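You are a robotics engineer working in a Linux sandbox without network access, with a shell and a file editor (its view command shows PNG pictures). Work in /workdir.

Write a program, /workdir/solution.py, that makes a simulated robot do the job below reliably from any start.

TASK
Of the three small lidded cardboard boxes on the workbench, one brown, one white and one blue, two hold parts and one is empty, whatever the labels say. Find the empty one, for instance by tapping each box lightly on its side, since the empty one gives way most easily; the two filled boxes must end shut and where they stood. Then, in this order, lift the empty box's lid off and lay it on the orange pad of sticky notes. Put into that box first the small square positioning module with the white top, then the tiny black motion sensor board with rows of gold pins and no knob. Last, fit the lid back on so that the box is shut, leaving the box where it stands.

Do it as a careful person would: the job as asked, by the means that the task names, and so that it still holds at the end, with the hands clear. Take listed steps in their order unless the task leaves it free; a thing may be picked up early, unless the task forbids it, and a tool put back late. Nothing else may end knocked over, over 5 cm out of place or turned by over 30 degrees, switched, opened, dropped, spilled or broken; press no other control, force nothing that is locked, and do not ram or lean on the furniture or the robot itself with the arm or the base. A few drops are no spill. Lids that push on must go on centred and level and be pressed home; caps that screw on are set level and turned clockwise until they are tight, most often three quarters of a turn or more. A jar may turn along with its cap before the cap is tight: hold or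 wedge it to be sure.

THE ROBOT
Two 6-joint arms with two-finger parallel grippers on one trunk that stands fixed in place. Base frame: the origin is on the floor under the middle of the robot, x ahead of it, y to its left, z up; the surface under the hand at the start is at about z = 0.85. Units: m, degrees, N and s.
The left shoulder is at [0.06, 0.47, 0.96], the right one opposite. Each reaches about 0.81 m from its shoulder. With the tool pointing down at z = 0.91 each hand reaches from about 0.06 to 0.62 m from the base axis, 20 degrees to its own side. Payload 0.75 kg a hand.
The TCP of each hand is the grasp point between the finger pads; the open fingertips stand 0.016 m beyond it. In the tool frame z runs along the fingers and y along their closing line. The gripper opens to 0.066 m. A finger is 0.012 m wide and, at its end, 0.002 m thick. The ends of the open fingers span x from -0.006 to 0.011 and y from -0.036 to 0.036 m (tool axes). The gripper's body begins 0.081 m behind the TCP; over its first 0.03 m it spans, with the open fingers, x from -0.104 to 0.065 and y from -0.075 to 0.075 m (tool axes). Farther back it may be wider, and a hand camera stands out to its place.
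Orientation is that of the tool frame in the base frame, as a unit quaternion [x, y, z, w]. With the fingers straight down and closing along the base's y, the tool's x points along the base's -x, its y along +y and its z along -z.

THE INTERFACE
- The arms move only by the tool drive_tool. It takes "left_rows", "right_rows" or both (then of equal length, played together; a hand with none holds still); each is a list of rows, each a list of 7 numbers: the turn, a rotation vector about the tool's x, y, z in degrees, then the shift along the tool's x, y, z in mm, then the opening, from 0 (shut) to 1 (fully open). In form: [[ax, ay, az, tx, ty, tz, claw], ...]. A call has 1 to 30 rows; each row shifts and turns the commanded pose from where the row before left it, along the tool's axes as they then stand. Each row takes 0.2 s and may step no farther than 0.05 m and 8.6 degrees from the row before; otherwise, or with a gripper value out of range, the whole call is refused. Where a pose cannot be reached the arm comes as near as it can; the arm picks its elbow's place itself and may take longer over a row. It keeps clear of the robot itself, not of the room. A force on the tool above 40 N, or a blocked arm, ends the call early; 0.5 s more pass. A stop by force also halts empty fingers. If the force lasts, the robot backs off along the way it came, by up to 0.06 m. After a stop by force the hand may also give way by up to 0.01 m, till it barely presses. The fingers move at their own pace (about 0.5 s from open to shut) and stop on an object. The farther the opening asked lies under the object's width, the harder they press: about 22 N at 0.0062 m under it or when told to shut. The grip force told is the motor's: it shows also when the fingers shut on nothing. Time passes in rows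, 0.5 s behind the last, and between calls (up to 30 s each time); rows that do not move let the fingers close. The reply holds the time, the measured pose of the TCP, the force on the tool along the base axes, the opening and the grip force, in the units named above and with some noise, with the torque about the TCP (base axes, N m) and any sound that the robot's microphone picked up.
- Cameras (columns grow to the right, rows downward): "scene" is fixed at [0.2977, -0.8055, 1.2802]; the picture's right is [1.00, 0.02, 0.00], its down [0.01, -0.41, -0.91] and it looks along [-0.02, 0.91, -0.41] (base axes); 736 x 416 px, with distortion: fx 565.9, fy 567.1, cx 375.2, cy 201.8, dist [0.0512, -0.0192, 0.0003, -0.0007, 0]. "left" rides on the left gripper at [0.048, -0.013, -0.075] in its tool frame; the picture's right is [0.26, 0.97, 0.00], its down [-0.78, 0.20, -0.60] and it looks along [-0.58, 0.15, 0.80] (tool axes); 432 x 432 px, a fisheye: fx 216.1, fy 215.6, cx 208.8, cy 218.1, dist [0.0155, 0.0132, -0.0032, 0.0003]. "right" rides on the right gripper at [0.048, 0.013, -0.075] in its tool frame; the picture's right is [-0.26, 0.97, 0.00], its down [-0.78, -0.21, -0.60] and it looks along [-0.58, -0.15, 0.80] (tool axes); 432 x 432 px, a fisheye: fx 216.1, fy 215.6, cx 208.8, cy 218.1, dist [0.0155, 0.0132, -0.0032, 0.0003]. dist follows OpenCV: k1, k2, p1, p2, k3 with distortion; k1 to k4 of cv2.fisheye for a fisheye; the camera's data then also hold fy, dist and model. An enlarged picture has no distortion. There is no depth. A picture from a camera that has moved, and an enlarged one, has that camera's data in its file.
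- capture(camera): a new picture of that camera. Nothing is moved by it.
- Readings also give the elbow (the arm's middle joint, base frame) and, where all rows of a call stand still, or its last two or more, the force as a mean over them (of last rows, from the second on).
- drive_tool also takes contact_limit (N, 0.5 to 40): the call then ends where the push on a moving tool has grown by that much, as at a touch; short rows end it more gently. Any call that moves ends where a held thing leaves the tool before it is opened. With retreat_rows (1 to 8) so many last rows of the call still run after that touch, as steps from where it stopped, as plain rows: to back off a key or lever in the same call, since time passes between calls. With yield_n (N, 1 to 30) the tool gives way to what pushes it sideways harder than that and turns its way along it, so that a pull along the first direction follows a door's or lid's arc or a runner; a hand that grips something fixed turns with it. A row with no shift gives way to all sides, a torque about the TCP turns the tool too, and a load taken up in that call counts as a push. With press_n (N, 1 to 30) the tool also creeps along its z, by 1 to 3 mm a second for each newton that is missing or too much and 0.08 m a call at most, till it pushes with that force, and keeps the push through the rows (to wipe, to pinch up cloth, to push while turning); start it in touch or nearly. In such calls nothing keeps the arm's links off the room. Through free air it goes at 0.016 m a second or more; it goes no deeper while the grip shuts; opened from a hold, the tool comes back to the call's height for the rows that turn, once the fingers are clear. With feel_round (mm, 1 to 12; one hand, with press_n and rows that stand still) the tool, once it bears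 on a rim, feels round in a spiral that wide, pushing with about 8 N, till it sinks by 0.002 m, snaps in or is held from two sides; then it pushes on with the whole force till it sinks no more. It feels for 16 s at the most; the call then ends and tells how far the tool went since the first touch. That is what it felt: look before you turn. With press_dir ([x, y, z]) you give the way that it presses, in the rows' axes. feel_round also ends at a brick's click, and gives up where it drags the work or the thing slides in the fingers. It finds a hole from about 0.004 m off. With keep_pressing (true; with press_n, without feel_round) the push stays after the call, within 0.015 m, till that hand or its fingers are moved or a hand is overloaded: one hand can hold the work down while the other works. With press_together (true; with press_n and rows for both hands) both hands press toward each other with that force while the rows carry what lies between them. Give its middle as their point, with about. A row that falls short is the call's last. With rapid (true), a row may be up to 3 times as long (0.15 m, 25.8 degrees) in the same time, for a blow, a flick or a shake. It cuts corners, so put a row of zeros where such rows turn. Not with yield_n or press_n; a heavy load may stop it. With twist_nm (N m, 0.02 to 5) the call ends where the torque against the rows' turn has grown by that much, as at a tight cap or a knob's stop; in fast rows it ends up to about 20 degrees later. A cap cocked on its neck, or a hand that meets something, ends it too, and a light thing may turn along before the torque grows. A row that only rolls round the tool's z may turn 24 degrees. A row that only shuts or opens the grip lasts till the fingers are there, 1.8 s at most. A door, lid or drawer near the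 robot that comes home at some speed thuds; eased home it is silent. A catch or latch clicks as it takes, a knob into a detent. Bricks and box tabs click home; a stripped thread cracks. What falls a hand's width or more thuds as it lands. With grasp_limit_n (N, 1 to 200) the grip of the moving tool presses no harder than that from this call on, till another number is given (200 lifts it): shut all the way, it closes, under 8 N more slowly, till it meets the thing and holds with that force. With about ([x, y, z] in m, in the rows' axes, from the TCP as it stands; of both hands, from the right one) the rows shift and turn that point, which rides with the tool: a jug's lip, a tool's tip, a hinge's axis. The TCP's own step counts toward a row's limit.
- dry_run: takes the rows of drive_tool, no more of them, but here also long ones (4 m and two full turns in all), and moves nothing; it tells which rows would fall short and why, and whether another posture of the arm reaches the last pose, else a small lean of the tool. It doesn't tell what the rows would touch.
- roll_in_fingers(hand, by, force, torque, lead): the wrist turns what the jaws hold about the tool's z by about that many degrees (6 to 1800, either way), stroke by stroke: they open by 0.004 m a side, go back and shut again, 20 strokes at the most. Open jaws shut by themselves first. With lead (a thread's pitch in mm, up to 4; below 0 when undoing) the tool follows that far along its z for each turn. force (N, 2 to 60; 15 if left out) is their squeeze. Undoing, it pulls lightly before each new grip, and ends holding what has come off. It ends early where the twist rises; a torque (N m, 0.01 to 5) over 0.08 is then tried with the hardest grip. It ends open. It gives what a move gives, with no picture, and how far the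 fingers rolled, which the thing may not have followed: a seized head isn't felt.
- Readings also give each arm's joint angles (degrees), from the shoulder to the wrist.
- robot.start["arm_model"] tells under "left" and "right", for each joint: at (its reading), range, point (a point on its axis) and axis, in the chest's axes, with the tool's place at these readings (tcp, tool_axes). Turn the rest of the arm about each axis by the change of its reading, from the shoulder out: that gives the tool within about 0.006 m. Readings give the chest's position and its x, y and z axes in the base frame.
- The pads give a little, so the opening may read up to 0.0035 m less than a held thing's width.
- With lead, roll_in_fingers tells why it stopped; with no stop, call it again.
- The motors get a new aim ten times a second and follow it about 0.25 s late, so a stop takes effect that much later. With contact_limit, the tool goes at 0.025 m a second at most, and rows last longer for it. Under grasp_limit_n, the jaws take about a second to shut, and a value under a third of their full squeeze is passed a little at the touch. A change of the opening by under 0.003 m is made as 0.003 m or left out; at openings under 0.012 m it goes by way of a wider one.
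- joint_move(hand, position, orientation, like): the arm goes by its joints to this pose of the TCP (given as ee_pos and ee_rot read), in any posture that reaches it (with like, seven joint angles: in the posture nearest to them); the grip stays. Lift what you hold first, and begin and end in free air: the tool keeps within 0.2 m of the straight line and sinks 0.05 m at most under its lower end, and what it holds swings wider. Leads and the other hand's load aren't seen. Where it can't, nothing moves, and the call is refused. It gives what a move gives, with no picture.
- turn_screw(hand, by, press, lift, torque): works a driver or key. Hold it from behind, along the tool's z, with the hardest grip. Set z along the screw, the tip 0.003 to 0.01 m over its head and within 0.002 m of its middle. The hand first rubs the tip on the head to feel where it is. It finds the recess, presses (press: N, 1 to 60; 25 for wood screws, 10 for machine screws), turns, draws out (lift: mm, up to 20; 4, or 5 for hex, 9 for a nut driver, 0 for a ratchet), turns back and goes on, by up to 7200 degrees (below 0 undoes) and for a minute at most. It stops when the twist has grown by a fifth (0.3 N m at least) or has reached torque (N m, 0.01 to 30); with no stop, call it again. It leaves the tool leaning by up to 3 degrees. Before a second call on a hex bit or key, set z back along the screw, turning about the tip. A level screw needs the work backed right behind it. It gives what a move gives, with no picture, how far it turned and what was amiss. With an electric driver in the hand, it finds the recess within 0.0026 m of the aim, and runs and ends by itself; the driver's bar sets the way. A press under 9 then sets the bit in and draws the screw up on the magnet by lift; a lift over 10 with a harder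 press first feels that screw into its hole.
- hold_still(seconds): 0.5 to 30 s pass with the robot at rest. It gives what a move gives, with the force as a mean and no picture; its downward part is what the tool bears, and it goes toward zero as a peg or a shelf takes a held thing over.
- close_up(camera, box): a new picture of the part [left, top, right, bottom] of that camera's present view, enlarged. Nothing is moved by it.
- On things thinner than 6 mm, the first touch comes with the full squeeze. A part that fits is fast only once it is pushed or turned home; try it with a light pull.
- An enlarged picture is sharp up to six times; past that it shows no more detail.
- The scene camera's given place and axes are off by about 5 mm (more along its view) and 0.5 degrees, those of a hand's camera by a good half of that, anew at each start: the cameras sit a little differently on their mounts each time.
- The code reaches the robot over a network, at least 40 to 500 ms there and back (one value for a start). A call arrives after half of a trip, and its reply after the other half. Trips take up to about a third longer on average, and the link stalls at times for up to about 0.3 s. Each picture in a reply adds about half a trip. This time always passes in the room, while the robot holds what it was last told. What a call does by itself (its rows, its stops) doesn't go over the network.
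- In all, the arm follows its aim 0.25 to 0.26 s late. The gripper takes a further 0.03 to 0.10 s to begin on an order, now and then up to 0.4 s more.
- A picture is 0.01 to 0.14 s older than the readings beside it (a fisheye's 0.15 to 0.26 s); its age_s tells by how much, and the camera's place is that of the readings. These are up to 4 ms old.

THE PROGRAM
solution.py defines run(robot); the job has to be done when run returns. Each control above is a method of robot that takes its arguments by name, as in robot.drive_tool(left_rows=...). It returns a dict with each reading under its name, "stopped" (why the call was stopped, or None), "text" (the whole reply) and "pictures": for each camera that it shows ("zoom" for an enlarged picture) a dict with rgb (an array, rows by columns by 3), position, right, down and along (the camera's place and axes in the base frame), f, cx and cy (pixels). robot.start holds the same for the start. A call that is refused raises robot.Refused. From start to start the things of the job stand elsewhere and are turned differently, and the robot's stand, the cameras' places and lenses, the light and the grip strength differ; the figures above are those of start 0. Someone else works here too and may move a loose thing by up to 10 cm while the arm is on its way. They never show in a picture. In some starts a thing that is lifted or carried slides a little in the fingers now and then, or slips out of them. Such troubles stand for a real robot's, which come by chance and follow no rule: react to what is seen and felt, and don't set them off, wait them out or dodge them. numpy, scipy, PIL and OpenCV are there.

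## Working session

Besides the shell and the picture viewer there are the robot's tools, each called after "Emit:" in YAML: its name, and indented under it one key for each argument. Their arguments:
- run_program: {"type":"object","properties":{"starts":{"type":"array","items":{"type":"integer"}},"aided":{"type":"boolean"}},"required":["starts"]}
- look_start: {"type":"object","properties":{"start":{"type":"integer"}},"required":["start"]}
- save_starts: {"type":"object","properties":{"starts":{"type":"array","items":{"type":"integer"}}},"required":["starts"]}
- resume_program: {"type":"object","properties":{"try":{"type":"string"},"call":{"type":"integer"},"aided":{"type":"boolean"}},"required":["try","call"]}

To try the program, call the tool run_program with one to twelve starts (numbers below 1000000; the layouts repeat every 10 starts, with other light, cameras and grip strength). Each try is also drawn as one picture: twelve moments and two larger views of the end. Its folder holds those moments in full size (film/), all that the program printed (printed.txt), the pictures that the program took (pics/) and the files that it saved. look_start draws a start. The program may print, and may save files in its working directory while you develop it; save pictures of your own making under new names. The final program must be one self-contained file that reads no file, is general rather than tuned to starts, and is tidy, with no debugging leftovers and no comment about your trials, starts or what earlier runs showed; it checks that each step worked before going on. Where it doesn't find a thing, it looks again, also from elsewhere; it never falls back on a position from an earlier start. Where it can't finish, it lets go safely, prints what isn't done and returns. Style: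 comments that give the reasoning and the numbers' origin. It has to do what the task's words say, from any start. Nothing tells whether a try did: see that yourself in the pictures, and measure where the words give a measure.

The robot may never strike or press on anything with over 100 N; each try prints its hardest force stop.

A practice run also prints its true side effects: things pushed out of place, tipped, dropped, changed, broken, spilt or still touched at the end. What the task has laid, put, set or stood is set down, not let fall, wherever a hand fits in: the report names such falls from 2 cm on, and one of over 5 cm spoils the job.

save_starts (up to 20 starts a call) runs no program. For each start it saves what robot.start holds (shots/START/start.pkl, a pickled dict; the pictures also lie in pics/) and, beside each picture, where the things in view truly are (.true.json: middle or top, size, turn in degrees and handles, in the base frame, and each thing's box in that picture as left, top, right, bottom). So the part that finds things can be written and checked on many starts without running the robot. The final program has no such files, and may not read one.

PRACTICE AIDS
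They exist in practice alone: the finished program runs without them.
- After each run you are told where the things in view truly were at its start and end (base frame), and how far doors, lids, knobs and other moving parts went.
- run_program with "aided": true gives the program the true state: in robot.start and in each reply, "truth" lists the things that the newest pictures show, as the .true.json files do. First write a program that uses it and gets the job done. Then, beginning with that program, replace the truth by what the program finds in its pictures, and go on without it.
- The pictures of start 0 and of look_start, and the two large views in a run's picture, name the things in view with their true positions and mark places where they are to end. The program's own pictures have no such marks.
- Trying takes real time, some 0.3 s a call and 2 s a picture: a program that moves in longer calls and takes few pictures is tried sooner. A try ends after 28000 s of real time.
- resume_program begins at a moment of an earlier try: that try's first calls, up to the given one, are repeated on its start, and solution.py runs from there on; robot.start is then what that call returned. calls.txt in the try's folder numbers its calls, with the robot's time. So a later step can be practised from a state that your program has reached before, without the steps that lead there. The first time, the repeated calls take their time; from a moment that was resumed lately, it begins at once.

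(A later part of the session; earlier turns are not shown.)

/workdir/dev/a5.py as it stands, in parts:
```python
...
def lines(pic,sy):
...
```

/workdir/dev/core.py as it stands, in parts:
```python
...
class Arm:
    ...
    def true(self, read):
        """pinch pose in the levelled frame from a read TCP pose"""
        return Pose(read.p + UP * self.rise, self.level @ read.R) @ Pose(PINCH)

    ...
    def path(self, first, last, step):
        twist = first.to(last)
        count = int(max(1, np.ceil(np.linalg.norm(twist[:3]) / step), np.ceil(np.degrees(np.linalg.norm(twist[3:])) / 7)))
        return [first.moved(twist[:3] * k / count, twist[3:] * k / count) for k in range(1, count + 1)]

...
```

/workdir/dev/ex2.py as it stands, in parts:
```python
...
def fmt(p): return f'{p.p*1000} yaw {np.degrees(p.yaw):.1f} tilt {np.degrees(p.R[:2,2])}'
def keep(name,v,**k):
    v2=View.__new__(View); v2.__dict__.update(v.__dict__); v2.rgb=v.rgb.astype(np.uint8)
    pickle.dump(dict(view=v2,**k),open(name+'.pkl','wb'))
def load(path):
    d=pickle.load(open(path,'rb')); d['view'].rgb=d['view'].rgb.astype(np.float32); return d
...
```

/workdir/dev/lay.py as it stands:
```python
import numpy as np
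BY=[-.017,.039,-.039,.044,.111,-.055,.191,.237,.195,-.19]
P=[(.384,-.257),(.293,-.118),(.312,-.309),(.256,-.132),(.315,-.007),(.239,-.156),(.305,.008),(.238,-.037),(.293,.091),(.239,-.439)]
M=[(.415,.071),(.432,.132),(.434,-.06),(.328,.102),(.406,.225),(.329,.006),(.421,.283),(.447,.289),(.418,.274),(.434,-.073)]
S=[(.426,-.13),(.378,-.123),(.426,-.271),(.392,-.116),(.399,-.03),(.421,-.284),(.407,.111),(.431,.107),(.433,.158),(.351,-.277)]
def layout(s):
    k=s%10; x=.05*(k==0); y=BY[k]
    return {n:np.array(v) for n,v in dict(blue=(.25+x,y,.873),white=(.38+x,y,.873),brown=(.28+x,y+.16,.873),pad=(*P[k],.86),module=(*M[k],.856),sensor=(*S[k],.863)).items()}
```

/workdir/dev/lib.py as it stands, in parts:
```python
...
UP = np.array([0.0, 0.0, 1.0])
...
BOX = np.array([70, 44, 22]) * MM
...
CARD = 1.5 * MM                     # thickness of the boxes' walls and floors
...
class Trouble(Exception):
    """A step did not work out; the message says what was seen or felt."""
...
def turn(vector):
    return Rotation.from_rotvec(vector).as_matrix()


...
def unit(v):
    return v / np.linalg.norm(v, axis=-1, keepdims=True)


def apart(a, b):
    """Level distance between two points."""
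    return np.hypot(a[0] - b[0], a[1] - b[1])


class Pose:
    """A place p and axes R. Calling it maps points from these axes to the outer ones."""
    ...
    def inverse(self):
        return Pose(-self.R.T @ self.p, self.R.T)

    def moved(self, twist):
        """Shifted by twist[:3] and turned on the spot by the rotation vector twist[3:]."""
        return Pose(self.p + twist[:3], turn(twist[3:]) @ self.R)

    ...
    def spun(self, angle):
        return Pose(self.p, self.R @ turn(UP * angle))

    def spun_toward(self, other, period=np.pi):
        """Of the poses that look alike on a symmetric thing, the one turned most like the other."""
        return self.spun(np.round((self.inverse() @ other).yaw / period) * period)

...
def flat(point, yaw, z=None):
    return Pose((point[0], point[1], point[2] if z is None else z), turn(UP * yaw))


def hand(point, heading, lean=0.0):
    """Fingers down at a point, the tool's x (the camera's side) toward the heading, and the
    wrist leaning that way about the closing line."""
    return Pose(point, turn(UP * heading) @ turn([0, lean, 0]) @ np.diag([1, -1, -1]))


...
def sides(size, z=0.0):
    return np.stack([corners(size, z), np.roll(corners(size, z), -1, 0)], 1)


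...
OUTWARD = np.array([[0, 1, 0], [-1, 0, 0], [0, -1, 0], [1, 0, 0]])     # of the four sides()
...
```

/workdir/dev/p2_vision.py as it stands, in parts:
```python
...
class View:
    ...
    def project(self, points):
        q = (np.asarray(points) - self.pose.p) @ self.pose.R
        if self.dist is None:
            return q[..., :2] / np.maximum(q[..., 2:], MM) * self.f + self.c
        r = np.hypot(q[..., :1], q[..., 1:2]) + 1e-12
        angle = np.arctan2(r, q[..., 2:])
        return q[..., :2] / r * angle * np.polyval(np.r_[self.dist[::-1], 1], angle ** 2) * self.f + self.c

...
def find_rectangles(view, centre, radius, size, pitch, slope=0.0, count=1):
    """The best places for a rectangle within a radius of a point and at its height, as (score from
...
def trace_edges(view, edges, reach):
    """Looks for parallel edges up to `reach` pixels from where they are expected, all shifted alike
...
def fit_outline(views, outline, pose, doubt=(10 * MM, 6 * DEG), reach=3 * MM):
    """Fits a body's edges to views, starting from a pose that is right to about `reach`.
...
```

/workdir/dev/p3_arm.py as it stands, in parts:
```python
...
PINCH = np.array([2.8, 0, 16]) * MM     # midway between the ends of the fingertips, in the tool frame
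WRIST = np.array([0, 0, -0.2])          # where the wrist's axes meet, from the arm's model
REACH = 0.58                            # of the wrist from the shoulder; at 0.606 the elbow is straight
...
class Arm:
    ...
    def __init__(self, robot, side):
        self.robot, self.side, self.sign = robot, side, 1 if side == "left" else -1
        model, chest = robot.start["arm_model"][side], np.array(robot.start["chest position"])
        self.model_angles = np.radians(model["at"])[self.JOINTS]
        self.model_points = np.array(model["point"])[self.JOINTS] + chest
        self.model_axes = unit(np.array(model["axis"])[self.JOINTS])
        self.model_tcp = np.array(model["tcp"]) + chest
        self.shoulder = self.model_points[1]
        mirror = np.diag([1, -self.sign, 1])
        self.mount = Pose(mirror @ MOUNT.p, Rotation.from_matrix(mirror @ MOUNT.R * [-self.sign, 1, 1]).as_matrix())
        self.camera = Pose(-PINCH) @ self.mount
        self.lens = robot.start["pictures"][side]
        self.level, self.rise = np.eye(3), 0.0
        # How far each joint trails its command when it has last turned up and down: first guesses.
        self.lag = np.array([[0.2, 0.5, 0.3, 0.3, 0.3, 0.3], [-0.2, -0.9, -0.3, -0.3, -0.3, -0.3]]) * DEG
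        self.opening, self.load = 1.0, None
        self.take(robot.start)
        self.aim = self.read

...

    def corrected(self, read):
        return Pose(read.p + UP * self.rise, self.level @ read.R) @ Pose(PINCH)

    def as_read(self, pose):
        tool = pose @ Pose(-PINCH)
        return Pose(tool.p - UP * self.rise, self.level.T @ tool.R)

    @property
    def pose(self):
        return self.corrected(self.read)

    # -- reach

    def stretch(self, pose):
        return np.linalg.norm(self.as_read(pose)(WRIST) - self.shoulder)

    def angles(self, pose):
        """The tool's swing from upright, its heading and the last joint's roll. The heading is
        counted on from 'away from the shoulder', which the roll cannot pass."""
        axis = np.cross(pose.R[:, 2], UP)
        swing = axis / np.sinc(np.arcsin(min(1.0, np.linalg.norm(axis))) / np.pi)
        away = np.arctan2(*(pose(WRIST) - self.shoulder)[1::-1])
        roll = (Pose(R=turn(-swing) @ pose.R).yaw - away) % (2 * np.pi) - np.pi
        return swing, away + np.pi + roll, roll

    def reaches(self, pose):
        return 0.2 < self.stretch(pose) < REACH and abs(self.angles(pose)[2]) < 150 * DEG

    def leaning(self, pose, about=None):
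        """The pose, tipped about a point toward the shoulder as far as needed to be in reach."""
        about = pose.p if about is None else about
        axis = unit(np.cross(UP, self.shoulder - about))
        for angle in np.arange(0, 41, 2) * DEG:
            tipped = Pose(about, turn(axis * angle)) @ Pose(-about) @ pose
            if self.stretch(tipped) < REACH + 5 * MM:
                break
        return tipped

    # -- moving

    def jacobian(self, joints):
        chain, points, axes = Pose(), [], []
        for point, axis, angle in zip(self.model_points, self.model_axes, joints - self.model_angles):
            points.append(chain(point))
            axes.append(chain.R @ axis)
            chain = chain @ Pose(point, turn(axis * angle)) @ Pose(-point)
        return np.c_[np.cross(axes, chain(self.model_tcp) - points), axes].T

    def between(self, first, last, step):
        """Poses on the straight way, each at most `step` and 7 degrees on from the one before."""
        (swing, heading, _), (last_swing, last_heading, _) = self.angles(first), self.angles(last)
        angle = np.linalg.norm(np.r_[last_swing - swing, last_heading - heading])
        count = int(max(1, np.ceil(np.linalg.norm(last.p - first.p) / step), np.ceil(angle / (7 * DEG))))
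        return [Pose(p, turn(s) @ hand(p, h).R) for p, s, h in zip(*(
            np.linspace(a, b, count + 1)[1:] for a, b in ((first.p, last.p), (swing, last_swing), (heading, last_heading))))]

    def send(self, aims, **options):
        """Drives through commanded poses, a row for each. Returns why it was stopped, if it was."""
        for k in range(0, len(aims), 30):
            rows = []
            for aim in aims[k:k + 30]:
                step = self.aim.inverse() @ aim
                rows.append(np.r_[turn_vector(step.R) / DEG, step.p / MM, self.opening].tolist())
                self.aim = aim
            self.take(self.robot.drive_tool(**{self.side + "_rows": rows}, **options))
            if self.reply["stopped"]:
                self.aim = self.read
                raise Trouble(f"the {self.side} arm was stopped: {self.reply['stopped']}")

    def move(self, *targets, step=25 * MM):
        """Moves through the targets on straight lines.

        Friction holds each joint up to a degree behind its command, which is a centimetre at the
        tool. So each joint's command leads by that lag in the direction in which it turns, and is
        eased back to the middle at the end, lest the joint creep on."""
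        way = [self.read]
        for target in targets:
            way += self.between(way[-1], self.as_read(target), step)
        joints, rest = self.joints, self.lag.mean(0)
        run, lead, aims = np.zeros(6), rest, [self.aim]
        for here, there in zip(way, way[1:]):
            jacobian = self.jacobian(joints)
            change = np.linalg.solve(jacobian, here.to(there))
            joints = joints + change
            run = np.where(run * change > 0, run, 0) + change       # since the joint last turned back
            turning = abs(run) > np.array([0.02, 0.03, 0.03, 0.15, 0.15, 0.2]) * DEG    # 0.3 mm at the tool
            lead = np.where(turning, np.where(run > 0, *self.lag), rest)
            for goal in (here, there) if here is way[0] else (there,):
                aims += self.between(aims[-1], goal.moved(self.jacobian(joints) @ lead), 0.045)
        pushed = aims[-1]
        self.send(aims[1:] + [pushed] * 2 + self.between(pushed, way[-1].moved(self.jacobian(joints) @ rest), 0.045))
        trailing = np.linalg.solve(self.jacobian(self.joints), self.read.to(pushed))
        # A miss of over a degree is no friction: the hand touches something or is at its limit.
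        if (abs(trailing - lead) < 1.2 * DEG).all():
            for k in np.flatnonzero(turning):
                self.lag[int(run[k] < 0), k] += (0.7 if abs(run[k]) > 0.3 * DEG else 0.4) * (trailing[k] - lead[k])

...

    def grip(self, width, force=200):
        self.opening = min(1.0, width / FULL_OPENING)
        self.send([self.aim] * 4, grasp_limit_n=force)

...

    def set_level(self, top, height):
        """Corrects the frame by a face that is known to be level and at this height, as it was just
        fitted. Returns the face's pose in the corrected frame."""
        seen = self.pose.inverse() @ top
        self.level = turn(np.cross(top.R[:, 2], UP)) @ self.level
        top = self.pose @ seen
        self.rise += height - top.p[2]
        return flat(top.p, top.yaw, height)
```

View /workdir/dev/m1.png

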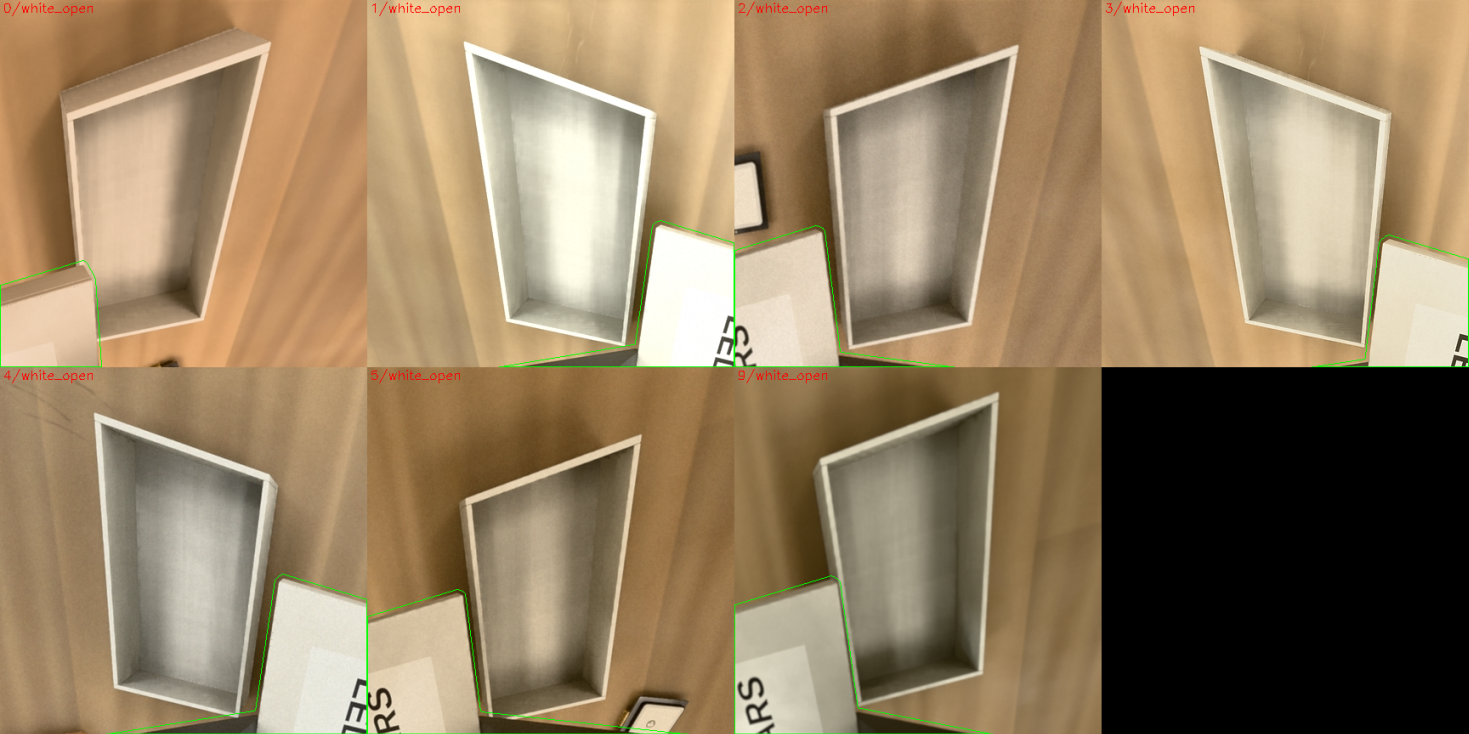

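```bash
cd /workdir; cat > dev/t9.py <<'E'
import sys,glob,time; sys.path.insert(0,'/workdir/dev')
from ex2 import *; import lib
def expected(d):
    v=d['view']; yaw=(d['p'].yaw+np.pi/4)%(np.pi/2)-np.pi/4
    return Pose(v.read.p+turn(UP*yaw)@(d['p'].p-v.read.p),d['p'].R@turn(UP*0))
def rim(outer,inner):
    return lambda *_: [[a,b] for a,b in zip(sides(outer),sides(inner))]
for f in sorted(glob.glob('runs/014_start*/*_open.pkl')):
    d=load(f); v=d['view']; e=expected(d); out=[]
    t=time.time()
    for dz in(-.004,0,.004):
        p=find_rectangles(v,e.p+UP*dz,.012,BOX-2*CARD,.0006)[0][1].spun_toward(e)
        p,q=fit_outline([v],rim(BOX,BOX-2*CARD),p,reach=.002)
        out.append((q,p))
    q,p=max(out,key=lambda o:o[0])
    # per-edge residuals in mm
    res=[]
    for sz in(BOX,BOX-2*CARD):
        for k,s in enumerate(sides(sz)):
            pts,uv,n,st=trace_edges(v,p(np.array([s])),0)
            o=((v.project(pts+p.R@OUTWARD[k]*.001)-v.project(pts))*n).sum(1)
            r=((uv-v.project(pts))*n).sum(1)/o
            res.append(np.median(r[st>0]) if (st>0).sum()>3 else np.nan)
    print(f[14:-9].ljust(8),' '.join(f'{q:.2f}' for q,_ in out),fmt(e.inverse()@p),np.round(np.array(res)*100).astype(int) if not np.isnan(res).any() else res,f'{time.time()-t:.1f}')
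E
python3 dev/t9.py
```

```text
0/blue   0.99 0.99 0.75 [-1.1  1.8 -0.8] yaw 1.0 tilt [0.5 0. ] [-3 -2 -4 -3  5  2  5  3] 0.6
0/brown  1.00 0.85 0.86 [-0.7  1.6 -1.9] yaw 0.6 tilt [ 0.4 -0. ] [-4 -4 -2 -2  5  4  2  2] 0.6
0/white  1.00 0.79 0.81 [-1.2  1.8 -2.2] yaw 0.4 tilt [-0.1 -0.7] [-1  5 -1  0  1 -4  1  0] 0.6
1/blue   1.00 1.00 1.00 [ 0.4 -0.6 -0.7] yaw 0.2 tilt [ 0.3 -0.5] [-3 -3 -3 -2  3  2  4  2] 0.6
1/brown  1.00 1.00 1.00 [-0.6  0.7 -0.8] yaw -0.1 tilt [ 0.5 -0.4] [-4 -3 -2 -2  5  3  2  2] 0.6
1/white  0.98 0.98 0.74 [-0.2 -0.5 -2. ] yaw -0.2 tilt [0.1 0.1] [ 3  4 -2  3 -2 -7 -1 -3] 0.6
2/blue   1.00 1.00 1.00 [ 1.7  0.4 -0.7] yaw -0.3 tilt [0.2 0.4] [-3  0 -2 -1  3 -1  3  1] 0.6
2/brown  1.00 0.82 0.80 [ 0.4  0.1 -1.2] yaw 0.3 tilt [ 0.1 -0. ] [-4 -4 -1 -3  4  4  3  3] 0.6
2/white  1.00 0.91 0.73 [-0.3 -1.4 -0.4] yaw -0.1 tilt [0.5 0.8] [-1  2 -1  4  0 -2  1 -4] 0.6
3/blue   1.00 1.00 0.86 [-0.2  0.6 -0.4] yaw -0.0 tilt [ 0.4 -0.6] [-4 -5 -6 -4  7  4  3  4] 0.6
3/brown  1.00 1.00 0.86 [-0.4  0.8 -0.9] yaw -0.1 tilt [ 0.4 -0.4] [-4 -4 -4 -1  5  3  4  2] 0.5
3/white  1.00 0.90 0.78 [-1.6 -0.4 -3.1] yaw -0.0 tilt [-0.1  0. ] [ 0  1  1  2  0 -2 -1 -2] 0.5
4/blue   1.00 0.76 0.75 [-0.6 -0.8 -0.9] yaw -0.3 tilt [ 0.3 -0.4] [-3 -1 -4 -3  4  0  4  3] 0.6
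4/brown  1.00 0.77 0.79 [ 0.  -0.6 -0.9] yaw -0.2 tilt [ 0.3 -0.4] [-4 -4 -2 -2  5  4  3  2] 0.5
4/white  1.00 0.70 0.65 [ 0.8 -0.6 -0.9] yaw -0.5 tilt [ 0.7 -0.5] [-1  2 -2  1  3 -3  2 -1] 0.6
5/blue   0.99 0.99 0.74 [ 0.6  0.2 -0.9] yaw 0.5 tilt [0.5 0.6] [-4 -4 -4 -3  6  2  5  4] 0.5
5/brown  1.00 1.00 0.88 [-1.  -1.6 -0.8] yaw -0.4 tilt [ 0.4 -0.3] [-5 -3 -2 -2  5  3  3  2] 0.5
5/white  1.00 1.00 0.79 [ 0.1  0.2 -1.5] yaw 0.6 tilt [0.5 0.8] [-3 -1 -3  3  3  1  3 -2] 0.5
7/blue   1.00 0.63 0.78 [ 0.8  1.1 -1.2] yaw 0.3 tilt [ 0.2 -0.3] [ 0  2 -2 -1  0 -3  1  1] 0.5
8/blue   1.00 1.00 0.89 [-0.4  0.3 -0.9] yaw 0.4 tilt [ 0.  -0.6] [-3 -1 -3 -3  4  2  4  3] 0.5
8/brown  1.00 0.85 0.85 [-1.   0.9 -1.3] yaw 0.3 tilt [ 0.3 -0.1] [-5 -4 -2 -3  5  5  2  3] 0.5
8/white  1.00 1.00 0.86 [-0.4  0.9 -1.1] yaw 0.7 tilt [ 0.1 -0.4] [ 2  4  1  5 -2 -5 -3 -5] 0.5
9/blue   1.00 1.00 0.74 [-0.1  0.9 -1.6] yaw 0.3 tilt [0.8 0.3] [ 0  0 -1  1  3  0  3  0] 0.6
9/brown  1.00 0.80 0.87 [ 0.3  1.6 -1.8] yaw 0.8 tilt [0.7 0.1] [ 0  0 -2  0  0 -1  3  0] 0.5
9/white  1.00 0.85 0.74 [ 0.7  0.6 -1.8] yaw 0.5 tilt [ 0.7 -0. ] [-1  2 -1  2  2 -3  2 -2] 0.5
```

```bash
cd /workdir; cat > dev/a6.py <<'E'
import sys,glob,re; sys.path.insert(0,'/workdir/dev')
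from ex2 import *
for s in sorted(glob.glob('runs/014_start*')):
    out=[]
    txt=open(s+'/log.txt').read().split('\n')
    for i,l in enumerate(txt):
        if l.startswith('  level'):
            side=l.split()[1]; v=np.array(re.search(r'\[(.*)\]',l).group(1).split(),float); rise=float(l.split(']')[1].split()[0]); lean=float(l.split()[-1])
            p=np.array(re.search(r'\[(.*?)\]',txt[i-1]).group(1).split(),float)/1000
            yaw=float(txt[i-1].split('yaw')[1].split()[0])
            az=np.arctan2(p[1]-.47*(1 if side=='left' else -1),p[0]-.06)
            w=turn(-UP*az)@v
            out.append(f'{side[0]} az{np.degrees(az):4.0f} r{apart(p,[.06,.47*(1 if side=="left" else -1)]):.2f} l{lean:2.0f} base{v[:2]} waist{w[:2]} z{rise:5.1f} y{(yaw+45)%90-45:4.1f}')
    print(s[-1],' | '.join(out))
E
python3 dev/a6.py; python3 - <<'E'
import json,glob
for s in range(10):
    f=glob.glob(f'/workdir/shots/{s}/pics/*scene*.true.json')[0]
    d=json.load(open(f)); d=d if isinstance(d,list) else d.get('things',d)
    if s==0: print(json.dumps(d[0])[:400])
    print(s,[(t['name'][:14],[round(x,2) for x in (t.get('middle') or t.get('top'))[:2]],round(t['size'][2]*1000)) for t in d if (t.get('middle') or t.get('top'))[0]<.56 and not any(k in t['name'] for k in('box','lid','sticky'))])
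E
```

```text
0 r az  62 r0.51 l 0 base[-1.2 -3.4] waist[-3.6 -0.5] z -2.8 y 2.1 | l az -50 r0.43 l 0 base[-3.7  2.5] waist[-4.3 -1.2] z  0.7 y-2.2 | r az  51 r0.58 l12 base[-2.2 -2.4] waist[-3.3  0.2] z -4.9 y 2.8
1 l az -66 r0.47 l 0 base[-0.2 -0.1] waist[ 0.  -0.2] z  0.2 y 0.6 | l az -51 r0.35 l 0 base[-0.2 -0.2] waist[ 0.  -0.3] z -0.4 y 0.7 | l az -53 r0.54 l 0 base[ 0.  -0.8] waist[ 0.6 -0.5] z -0.5 y 0.5
2 r az  66 r0.47 l 0 base[0.8 2.1] waist[2.2 0.1] z  0.3 y-1.1 | l az -59 r0.42 l 0 base[0.9 3.3] waist[-2.4  2.5] z -0.5 y-3.1 | r az  54 r0.54 l 0 base[1.4 2.2] waist[2.6 0.2] z -0.1 y-1.5
3 l az -65 r0.46 l 0 base[-2.9 -0.8] waist[-0.5 -3. ] z -1.0 y 0.0 | l az -49 r0.34 l 0 base[-2.5 -1.6] waist[-0.4 -2.9] z -1.1 y 0.0 | l az -52 r0.53 l 0 base[-2.1 -1.9] waist[ 0.2 -2.8] z -1.4 y-0.1
4 l az -62 r0.41 l 0 base[ 0.6 -1.2] waist[ 1.3 -0. ] z -3.2 y 3.2 | l az -43 r0.30 l 0 base[ 0.9 -0.7] waist[1.1 0.1] z -2.1 y 3.3 | l az -48 r0.48 l 0 base[ 0.6 -1. ] waist[ 1.1 -0.2] z -2.9 y 3.0
5 r az  65 r0.45 l 0 base[-0.2 -3. ] waist[-2.8 -1.1] z -4.8 y-6.6 | l az -60 r0.43 l 0 base[ 2.  -0.9] waist[1.8 1.3] z -1.3 y 3.7 | r az  52 r0.52 l 0 base[-0.8 -3.1] waist[-2.9 -1.3] z -4.4 y-6.1
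7 l az -51 r0.30 l 0 base[-1.2  2.2] waist[-2.5  0.5] z -0.6 y-3.1 | l az -18 r0.23 l 0 base[-2.   1.7] waist[-2.4  1. ] z -0.8 y-3.1
8 l az -55 r0.34 l 0 base[-2.5  2.5] waist[-3.5 -0.6] z -1.2 y-1.5 | l az -27 r0.25 l 0 base[-3.4  1. ] waist[-3.5 -0.6] z -0.9 y-1.7 | l az -41 r0.42 l 0 base[-3.3  1.9] waist[-3.7 -0.7] z -1.0 y-1.2
9 r az  56 r0.34 l 0 base[-1.5 -3.5] waist[-3.7 -0.7] z -2.5 y 1.2 | r az  63 r0.49 l 0 base[-1.3 -4.2] waist[-4.3 -0.7] z -3.5 y 2.2 | r az  41 r0.42 l 0 base[-2.4 -3.3] waist[-4.  -0.9] z -2.7 y 1.7Traceback (most recent call last):
  File "<stdin>", line 3, in <module>
IndexError: list index out of range
```

```bash
cd /workdir; ls shots/0 shots/0/pics; python3 - <<'E'
import json,glob
for s in range(10):
    T={}
    for f in glob.glob(f'/workdir/shots/{s}/**/*.true.json',recursive=True)+glob.glob(f'/workdir/shots/{s}/*.true.json'):
        d=json.load(open(f)); d=d if isinstance(d,list) else d.get('things',d)
        for t in d: T[t['name']]=t
    if s==0: print(json.dumps(d[0])[:300])
    print(s,[(t['name'][:12],*[round(x,2) for x in (t.get('middle') or t.get('top'))[:2]],round(t['size'][2]*1000)) for t in T.values() if (t.get('middle') or t.get('top'))[0]<.53 and not any(k in t['name'] for k in('box','lid','sticky'))])
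E
```

```text
shots/0:
pics
start.pkl

shots/0/pics:
000_left.json
000_left.png
000_right.json
000_right.png
000_scene.json
000_scene.pngTraceback (most recent call last):
  File "<stdin>", line 7, in <module>
NameError: name 'd' is not defined. Did you mean: 'id'?
```

```bash
cd /workdir; find . -name "*true*" | head -3; ls shots/1 shots/1/pics; python3 -c "
import json;print(json.load(open('shots/1/pics/000_scene.json')).keys())"; ls pics | head; grep -rl true.json dev/*.py
```

```text
./shots/3/pics/000_scene.true.json
./shots/3/pics/000_right.true.json
./shots/3/pics/000_left.true.json
shots/1:
pics
start.pkl

shots/1/pics:
000_left.json
000_left.png
000_right.json
000_right.png
000_scene.json
000_scene.png
dict_keys(['position', 'right', 'down', 'along', 'f', 'cx', 'cy', 'fy', 'dist', 'model', 'age_s'])
```

```bash
cd /workdir; find . -name "*scene.true.json" | sort | tr '\n' ' '; python3 - <<'E'
import json,glob
for f in sorted(glob.glob('/workdir/shots/*/pics/000_scene.true.json')):
    T={}
    for g in glob.glob(f.replace('scene','*')):
        d=json.load(open(g)); d=d if isinstance(d,list) else d.get('things',d)
        for t in d: T[t['name']]=t
    print(f[15:17],[(t['name'][:12],*[round(x,2) for x in (t.get('middle') or t.get('top'))[:2]],round(t['size'][2]*1000)) for t in T.values() if (t.get('middle') or t.get('top'))[0]<.53 and not any(k in t['name'] for k in('box','lid','sticky'))])
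E
```

```text
./shots/10/pics/000_scene.true.json ./shots/11/pics/000_scene.true.json ./shots/16/pics/000_scene.true.json ./shots/17/pics/000_scene.true.json ./shots/18/pics/000_scene.true.json ./shots/19/pics/000_scene.true.json ./shots/2/pics/000_scene.true.json ./shots/3/pics/000_scene.true.json ./shots/7/pics/000_scene.true.json ./shots/8/pics/000_scene.true.json ./shots/9/pics/000_scene.true.json Traceback (most recent call last):
  File "<stdin>", line 7, in <module>
TypeError: 'NoneType' object is not subscriptable
```

```bash
cd /workdir; python3 - <<'E'
import json,glob
first=True
for f in sorted(glob.glob('/workdir/shots/*/pics/000_scene.true.json')):
    T={}
    for g in glob.glob(f.replace('scene','*')):
        d=json.load(open(g)); d=d if isinstance(d,list) else d.get('things',d)
        for t in d: T[t['name']]=t
    if first: print(json.dumps(d[0])[:300]); first=False
    P=lambda t:[v for k,v in t.items() if k.startswith(('middle','top'))][0]
    print(f[15:17],[(t['name'][:12],*[round(x,2) for x in P(t)[:2]],round([v for k,v in t.items() if k.startswith('size')][0][2]*1000)) for t in T.values() if P(t)[0]<.53 and not any(k in t['name'] for k in('box','lid','sticky'))])
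E
```

```text
{"name": "box lid", "centre": [0.43, -0.017, 0.869], "size": [0.074, 0.048, 0.008], "yaw": -90.0, "tilt": 0, "foot_top_z": [0.865, 0.873], "box": [116, 196, 165, 236]}Traceback (most recent call last):
  File "<stdin>", line 10, in <module>
  File "<stdin>", line 9, in <lambda>
IndexError: list index out of range
```

```bash
cd /workdir; python3 - <<'E'
import json,glob
for f in sorted(glob.glob('/workdir/shots/*/pics/000_scene.true.json')):
    T={}
    for g in glob.glob(f.replace('scene','*')):
        d=json.load(open(g)); d=d if isinstance(d,list) else d.get('things',d)
        for t in d: T[t['name']]=t
    print(f[15:17],[(t['name'][:14],*[round(x,2) for x in t['centre'][:2]],round(t['size'][2]*1000)) for t in T.values() if 'centre' in t and t['centre'][0]<.53 and not any(k in t['name'] for k in('box','lid','sticky'))])
E
```

```text
10 [('positioning mo', 0.41, 0.07, 6), ('motion sensor ', 0.43, -0.13, 13)]Traceback (most recent call last):
  File "<stdin>", line 7, in <module>
KeyError: 'size'
```

```bash
cd /workdir; python3 - <<'E'
import json,glob
for f in sorted(glob.glob('/workdir/shots/*/pics/000_scene.true.json')):
    T={}
    for g in glob.glob(f.replace('scene','*')):
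        d=json.load(open(g)); d=d if isinstance(d,list) else d.get('things',d)
        for t in d: T[t['name']]=t
    print(f[15:17],[(t['name'][:14],*[round(x,2) for x in t['centre'][:2]],[round(x*1000) for x in t.get('size',[])]) for t in T.values() if 'centre' in t and t['centre'][0]<.58 and not any(k in t['name'] for k in('box','lid','sticky','positioning','motion'))])
E
```

```text
10 [('encoder knob', 0.56, 0.02, []), ('black lead', 0.55, -0.03, []), ('red lead', 0.55, 0.14, []), ('protective fil', 0.56, 0.06, [41, 18, 0]), ('display module', 0.56, 0.07, [35, 33, 11]), ('rotary encoder', 0.56, 0.02, [19, 34, 15]), ('charger board', 0.57, 0.04, [20, 24, 4])]
11 [('red lead', 0.5, 0.1, []), ('black lead', 0.5, -0.08, []), ('encoder knob', 0.51, -0.03, []), ('display module', 0.51, 0.02, [35, 33, 11]), ('protective fil', 0.51, 0.01, [41, 18, 0]), ('rotary encoder', 0.51, -0.03, [19, 34, 15]), ('charger board', 0.52, -0.01, [20, 24, 4])]
16 [('brass tip clea', 0.56, -0.56, [62, 62, 26]), ('solder wire', 0.54, -0.65, []), ('iron cord', 0.55, -0.63, []), ('solder spool', 0.57, -0.66, []), ('solder reel st', 0.57, -0.66, [62, 62, 48])]
17 [('brass tip clea', 0.56, -0.51, [62, 62, 26]), ('solder wire', 0.54, -0.6, []), ('iron cord', 0.55, -0.58, []), ('solder spool', 0.57, -0.6, []), ('solder reel st', 0.57, -0.6, [62, 62, 48])]
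18 [('brass tip clea', 0.56, -0.56, [62, 62, 26]), ('iron cord', 0.55, -0.63, []), ('solder spool', 0.57, -0.66, []), ('solder reel st', 0.57, -0.66, [62, 62, 48])]
19 []
2/ [('encoder knob', 0.51, 0.02, []), ('black lead', 0.5, -0.03, []), ('rotary encoder', 0.51, 0.02, [19, 34, 15]), ('display module', 0.51, 0.07, [35, 33, 11]), ('servo plug', 0.57, -0.19, [8, 3, 14])]
3/ [('black lead', 0.5, -0.08, []), ('red lead', 0.5, 0.1, []), ('encoder knob', 0.51, -0.03, []), ('rotary encoder', 0.51, -0.03, [19, 34, 15]), ('display module', 0.51, 0.02, [35, 33, 11]), ('protective fil', 0.51, 0.01, [41, 18, 0]), ('charger board', 0.52, -0.01, [20, 24, 4])]
7/ [('brass tip clea', 0.56, -0.51, [62, 62, 26]), ('solder wire', 0.54, -0.6, []), ('iron cord', 0.55, -0.58, []), ('solder spool', 0.57, -0.6, []), ('solder reel st', 0.57, -0.6, [62, 62, 48])]
8/ [('brass tip clea', 0.56, -0.56, [62, 62, 26]), ('solder wire', 0.54, -0.65, []), ('iron cord', 0.55, -0.63, []), ('solder spool', 0.57, -0.66, []), ('solder reel st', 0.57, -0.66, [62, 62, 48])]
9/ [('brass tip clea', 0.56, -0.61, [62, 62, 26]), ('solder wire', 0.54, -0.7, []), ('iron cord', 0.55, -0.68, [])]
```

```bash
cd /workdir/dev; python3 - <<'E'
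s=open('p3_arm.py').read()
def rep(a,b):
    global s
    assert s.count(a)==1,a
    s=s.replace(a,b)
rep('''        self.level, self.rise = np.eye(3), 0.0
        # How far each joint trails its command when it has last turned up and down: first guesses.
        self.lag = np.array([[0.2, 0.5, 0.3, 0.3, 0.3, 0.3], [-0.2, -0.9, -0.3, -0.3, -0.3, -0.3]]) * DEG
''','''        self.level, self.roll, self.rise = np.eye(3), 0.0, 0.0
        self.learnt = np.zeros((2, 6))
''')
rep('''    def corrected(self, read):
        return Pose(read.p + UP * self.rise, self.level @ read.R) @ Pose(PINCH)

    def as_read(self, pose):
        tool = pose @ Pose(-PINCH)
        return Pose(tool.p - UP * self.rise, self.level.T @ tool.R)
''','''    def plane(self, point):
        """Axes that turn with the first joint, as do the errors of the joints after it."""
        return turn(UP * np.arctan2(*(point - self.shoulder)[1::-1]))

    def corrected(self, read):
        plane = self.plane(read.p)
        return Pose(read.p + UP * self.rise, plane @ self.level @ plane.T @ read.R).spun(self.roll) @ Pose(PINCH)

    def as_read(self, pose):
        tool = (pose @ Pose(-PINCH)).spun(-self.roll)
        plane = self.plane(tool.p)
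        return Pose(tool.p - UP * self.rise, plane @ self.level.T @ plane.T @ tool.R)
''')
a=s.index('    # -- reach'); b=s.index('    # -- moving')
s=s[:a]+'''    # -- reach

    def stretch(self, read):
        return np.linalg.norm(read(WRIST) - self.shoulder)

    def angles(self, read):
        """The tool's swing from upright (in the axes of its heading), that heading and the last
        joint's roll. The heading counts on from 'away from the shoulder', which the roll cannot pass."""
        axis = np.cross(read.R[:, 2], UP)
        swing = axis / np.sinc(np.arcsin(min(1.0, np.linalg.norm(axis))) / np.pi)
        away = np.arctan2(*(read(WRIST) - self.shoulder)[1::-1])
        roll = (Pose(R=turn(-swing) @ read.R).yaw - away) % (2 * np.pi) - np.pi
        heading = away + np.pi + roll
        return swing @ turn(UP * heading), heading, roll

    def reaches(self, *poses, spare=0.0):
        return all(0.2 + spare < self.stretch(read) < REACH - spare and abs(self.angles(read)[2]) < 160 * DEG
                   for read in map(self.as_read, poses))

    def leaning(self, pose, spare=0.0):
        """The pose, tipped toward the shoulder as far as needed to be in reach."""
        axis = unit(np.cross(UP, self.shoulder - pose.p))
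        for angle in np.arange(0, 41, 2) * DEG:
            tipped = pose.moved(np.r_[0, 0, 0, axis * angle])
            if self.stretch(self.as_read(tipped)) < REACH - spare:
                break
        return tipped

'''+s[b:]
a=s.index('    def between('); b=s.index('    def send(')
s=s[:a]+'''    def lag(self, read):
        """How far each joint trails its command: by its sag under the arm's weight, and by its friction
        in the way it turns. Both grow as the arm stretches out; what is typical is refined on the way."""
        out = apart(read(WRIST), self.shoulder) - 0.45
        return self.learnt + DEG * np.array([[0, -0.7 - 4 * out, 0.1 + 2 * out, 0, 0, 0],
                                             [0.15, 1.1 + 1.6 * out, 0.35, 0.3, 0.05, 0.15]])

    def between(self, first, last, step):
        """Readings on the straight way, each at most `step` and 7 degrees on from the one before."""
        (swing, heading, _), (last_swing, last_heading, _) = self.angles(first), self.angles(last)
        angle = np.linalg.norm(last_swing - swing) + abs(last_heading - heading)
        count = int(max(1, np.ceil(np.linalg.norm(last.p - first.p) / step), np.ceil(angle / (7 * DEG))))
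        stages = (np.linspace(a, b, count + 1)[1:] for a, b in ((first.p, last.p), (swing, last_swing), (heading, last_heading)))
        return [Pose(p, turn(UP * h) @ turn(s) @ hand(p, 0).R) for p, s, h in zip(*stages)]

'''+s[b:]
a=s.index('    def move('); b=s.index('    def grip(')
s=s[:a]+'''    def move(self, *targets, step=25 * MM, touching=False):
        """Moves through the targets on straight lines.

        A joint's lag is up to a centimetre at the tool. So each joint's command leads by its lag,
        and is eased back to the middle of its friction at the end, lest the joint creep on."""
        way = [self.read]
        for target in targets:
            way += self.between(way[-1], self.as_read(target), step)
        way[1:-1] = [self.as_read(self.leaning(self.corrected(read), -15 * MM)) for read in way[1:-1]]
        joints, run, aims = self.joints, np.zeros(6), [self.aim]
        for here, there in zip(way, way[1:]):
            change = np.linalg.solve(self.jacobian(joints), here.to(there))
            joints = joints + change
            run = np.where(run * change > 0, run, 0) + change       # since the joint last turned back
            turning = np.sign(run) * (abs(run) > np.array([0.02, 0.03, 0.03, 0.15, 0.15, 0.2]) * DEG)   # 0.3 mm at the tool
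            sag, friction = self.lag(there)
            for goal in (here, there) if here is way[0] else (there,):
                aims += self.between(aims[-1], goal.moved(self.jacobian(joints) @ (sag + turning * friction)), 0.045)
        pushed = aims[-1]
        self.send(aims[1:] + [pushed] * 2 + self.between(pushed, way[-1].moved(self.jacobian(joints) @ sag), 0.045))
        if not touching:
            trailing = np.linalg.solve(self.jacobian(self.joints), self.read.to(pushed))
            surprise = np.clip(trailing - sag - turning * friction, -0.5 * DEG, 0.5 * DEG)
            self.learnt += surprise * [0.35 * abs(turning), 0.15 * turning]

    def settle(self, target, tolerance=1.2 * MM):
        """Moves to the target and corrects what is left, as long as that is over the tolerance."""
        for _ in range(5):
            self.move(target, step=10 * MM)
            miss = self.pose.to(target)
            off = max(np.hypot(*miss[:2]), abs(miss[2]))
            log("settle", miss[:3] / MM, miss[3:] / DEG)
            if off < tolerance and np.linalg.norm(miss[3:]) < 1.5 * DEG:
                return
        if off > tolerance + 3 * MM:
            raise Trouble(f"the {self.side} hand stays {off / MM:.0f} mm off its aim")

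'''+s[b:]
a=s.index('    def set_level(')
s=s[:a]+'''    def set_level(self, top, height):
        """Corrects the frame by a face that is known to be level and at this height, as it was just
        fitted. Returns the face's pose in the corrected frame."""
        seen = self.pose.inverse() @ top
        self.level = turn(np.cross(top.R[:, 2], UP) @ self.plane(self.read.p)) @ self.level
        top = self.pose @ seen
        self.rise += height - top.p[2]
        return flat(top.p, top.yaw, height)

    def set_roll(self, top, top_before, hand_before):
        """Corrects the hand's roll by a level face that was just seen from two places: with a false
        roll, it seems to have moved across the line between them. Returns the face's pose."""
        seen = self.pose.inverse() @ top
        lever = ((top_before.p - hand_before.p) - (top.p - self.pose.p)) * [1, 1, 0]
        self.roll += np.cross(lever, top_before.p - top.p)[2] / (lever @ lever)
        return self.set_level(self.pose @ seen, top.p[2])
'''
open('p3_arm.py','w').write(s)
E
```

```text
(no output)
```

```bash
cd /workdir; cat dev/t7.py dev/t8.py; cat runs/014_start1/printed.txt | tail -5; tail -3 runs/014_start1/calls.txt
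```

```text
import sys,glob,time; sys.path.insert(0,'/workdir/dev')
from ex2 import *; import lib
np.set_printoptions(precision=2)
def rng(a): a=np.array(a,float); return f'n{len(a)} min {a.min(0)} med {np.median(a,0)} max {a.max(0)}'
S=(0,1,2,3,4,5,7,8,9)
for name in('blue','brown','white'):
    o=[];c=[]
    for s in S:
        for k in('far','near','held'):
            for f in glob.glob(f'runs/014_start{s}/{name}_{k}.pkl'):
                d=load(f); lib.DBG.clear(); col=lid_colour(d['view'],d['p'])
                q=fit_outline([d['view']],block_outline(LID),d['p'])[1]
                if col!=name: print('BAD',f,col,lib.DBG)
                else: o.append(lib.DBG[-1]+(q,))
        for f in glob.glob(f'runs/014_start{s}/{name}_open.pkl'):
            d=load(f); v=d['view']; p,q=fit_block(v,d['p'].p,.015,BOX,BOX-2*CARD); e=d['p'].inverse()@p.spun_toward(d['p'])
            far,near=(load(f.replace('open',k)) for k in('far','near'))
            # yaw error from the two looks
            pts,det=clutter(v,p); lib.DBG.clear(); col=lid_colour(v,p)
            r=d['p'].p-v.read.p; yaw=(d['p'].yaw+np.pi/4)%(np.pi/2)-np.pi/4
            res=turn(-UP*yaw)@(p.p-v.read.p)-r
            c.append([q,*res*1000,np.degrees(p.tilt),len(pts)/(129*77),det.mean(),col is not None])
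    print(name,'lid',rng(o)); print('   box',rng(c))
for name,fn,h in(('sensor',see_sensor,.857),('module',see_module,.856)):
  for pat in('_survey*','0','1'):
    o=[]; t=time.time()
    for s in S:
        for f in glob.glob(f'runs/014_start{s}/{name}{pat}.pkl'):
            d=load(f); lib.DBG.clear(); p=fn(d['view'],d['c']*[1,1,0]+UP*h,.028)
            if p is None: print('  none',f[14:],np.array(lib.DBG))
            else: o.append(lib.DBG[-1]+((p.p[2]-h)*1000,))
    print(name,pat,rng(o),round((time.time()-t)/len(o),1)); print('      dz',np.array(o)[:,-1])
for s in S:
  out=[]
  for f in sorted(glob.glob(f'runs/014_start{s}/survey_*.pkl')):
    v=load(f)['view']; L=layout(s); c=v.pose.p*[1,1,0]+[.05,0,.856]
    out.append(' '.join((lambda n:n[0].upper() if n in('module','sensor') and apart(L[n],p)<.03 else '-')(min(L,key=lambda n:apart(L[n],p)))+f'{sc*1000:.0f}' for sc,p in small_things(v,c,.2,5)))
  print(s,' | '.join(out))
import sys,glob,time; sys.path.insert(0,'/workdir/dev')
from ex2 import *; import lib; from mont import mont
np.set_printoptions(precision=2)
IN=BOX-2*CARD
def rim(eye,px): return [[a,b] for a,b in zip(sides(BOX),sides(IN))]
R={}
for f in sorted(glob.glob('runs/014_start?/*_open.pkl')):
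    d=load(f); v=d['view']
    for key,size,pitch,ol,reach in(('in.6 full',IN,.0006,block_outline(BOX,IN),.001),('in.6 rim',IN,.0006,rim,.001),('in.6 rim3',IN,.0006,rim,.003),('in1 rim',IN,.001,rim,.001),('out.6 rim',BOX,.0006,rim,.001),('in.6 in',IN,.0006,block_outline(IN*[1,1,0]),.002)):
        p0=find_rectangles(v,d['p'].p,.015,size,pitch)[0][1]; p,q=fit_outline([v],ol,p0,reach=reach)
        r=d['p'].p-v.read.p; yaw=(d['p'].yaw+np.pi/4)%(np.pi/2)-np.pi/4
        R.setdefault(key,[]).append([q,*(turn(-UP*yaw)@(p.p-v.read.p)-r)*1000,np.degrees(p.tilt)])
for k,a in R.items(): a=np.array(a); print(k,'q',np.sort(a[:,0])[:6],'mean',a[:,1:].mean(0),'max',abs(a[:,1:]).max(0))
blue the left arm was stopped: stopped in row 5 (left hand): the held thing left the tool; the commanded pose is now the measured one
blue [ -4.2  -2.5 -10. ] 4.0 | brown [-0.7 -1.1  0.3] 0.1 | white [ 0.3 -1.2  0.2] 0.1
118 186.9 s close_up
119 191.0 s drive_tool
120 191.1 s capture
```

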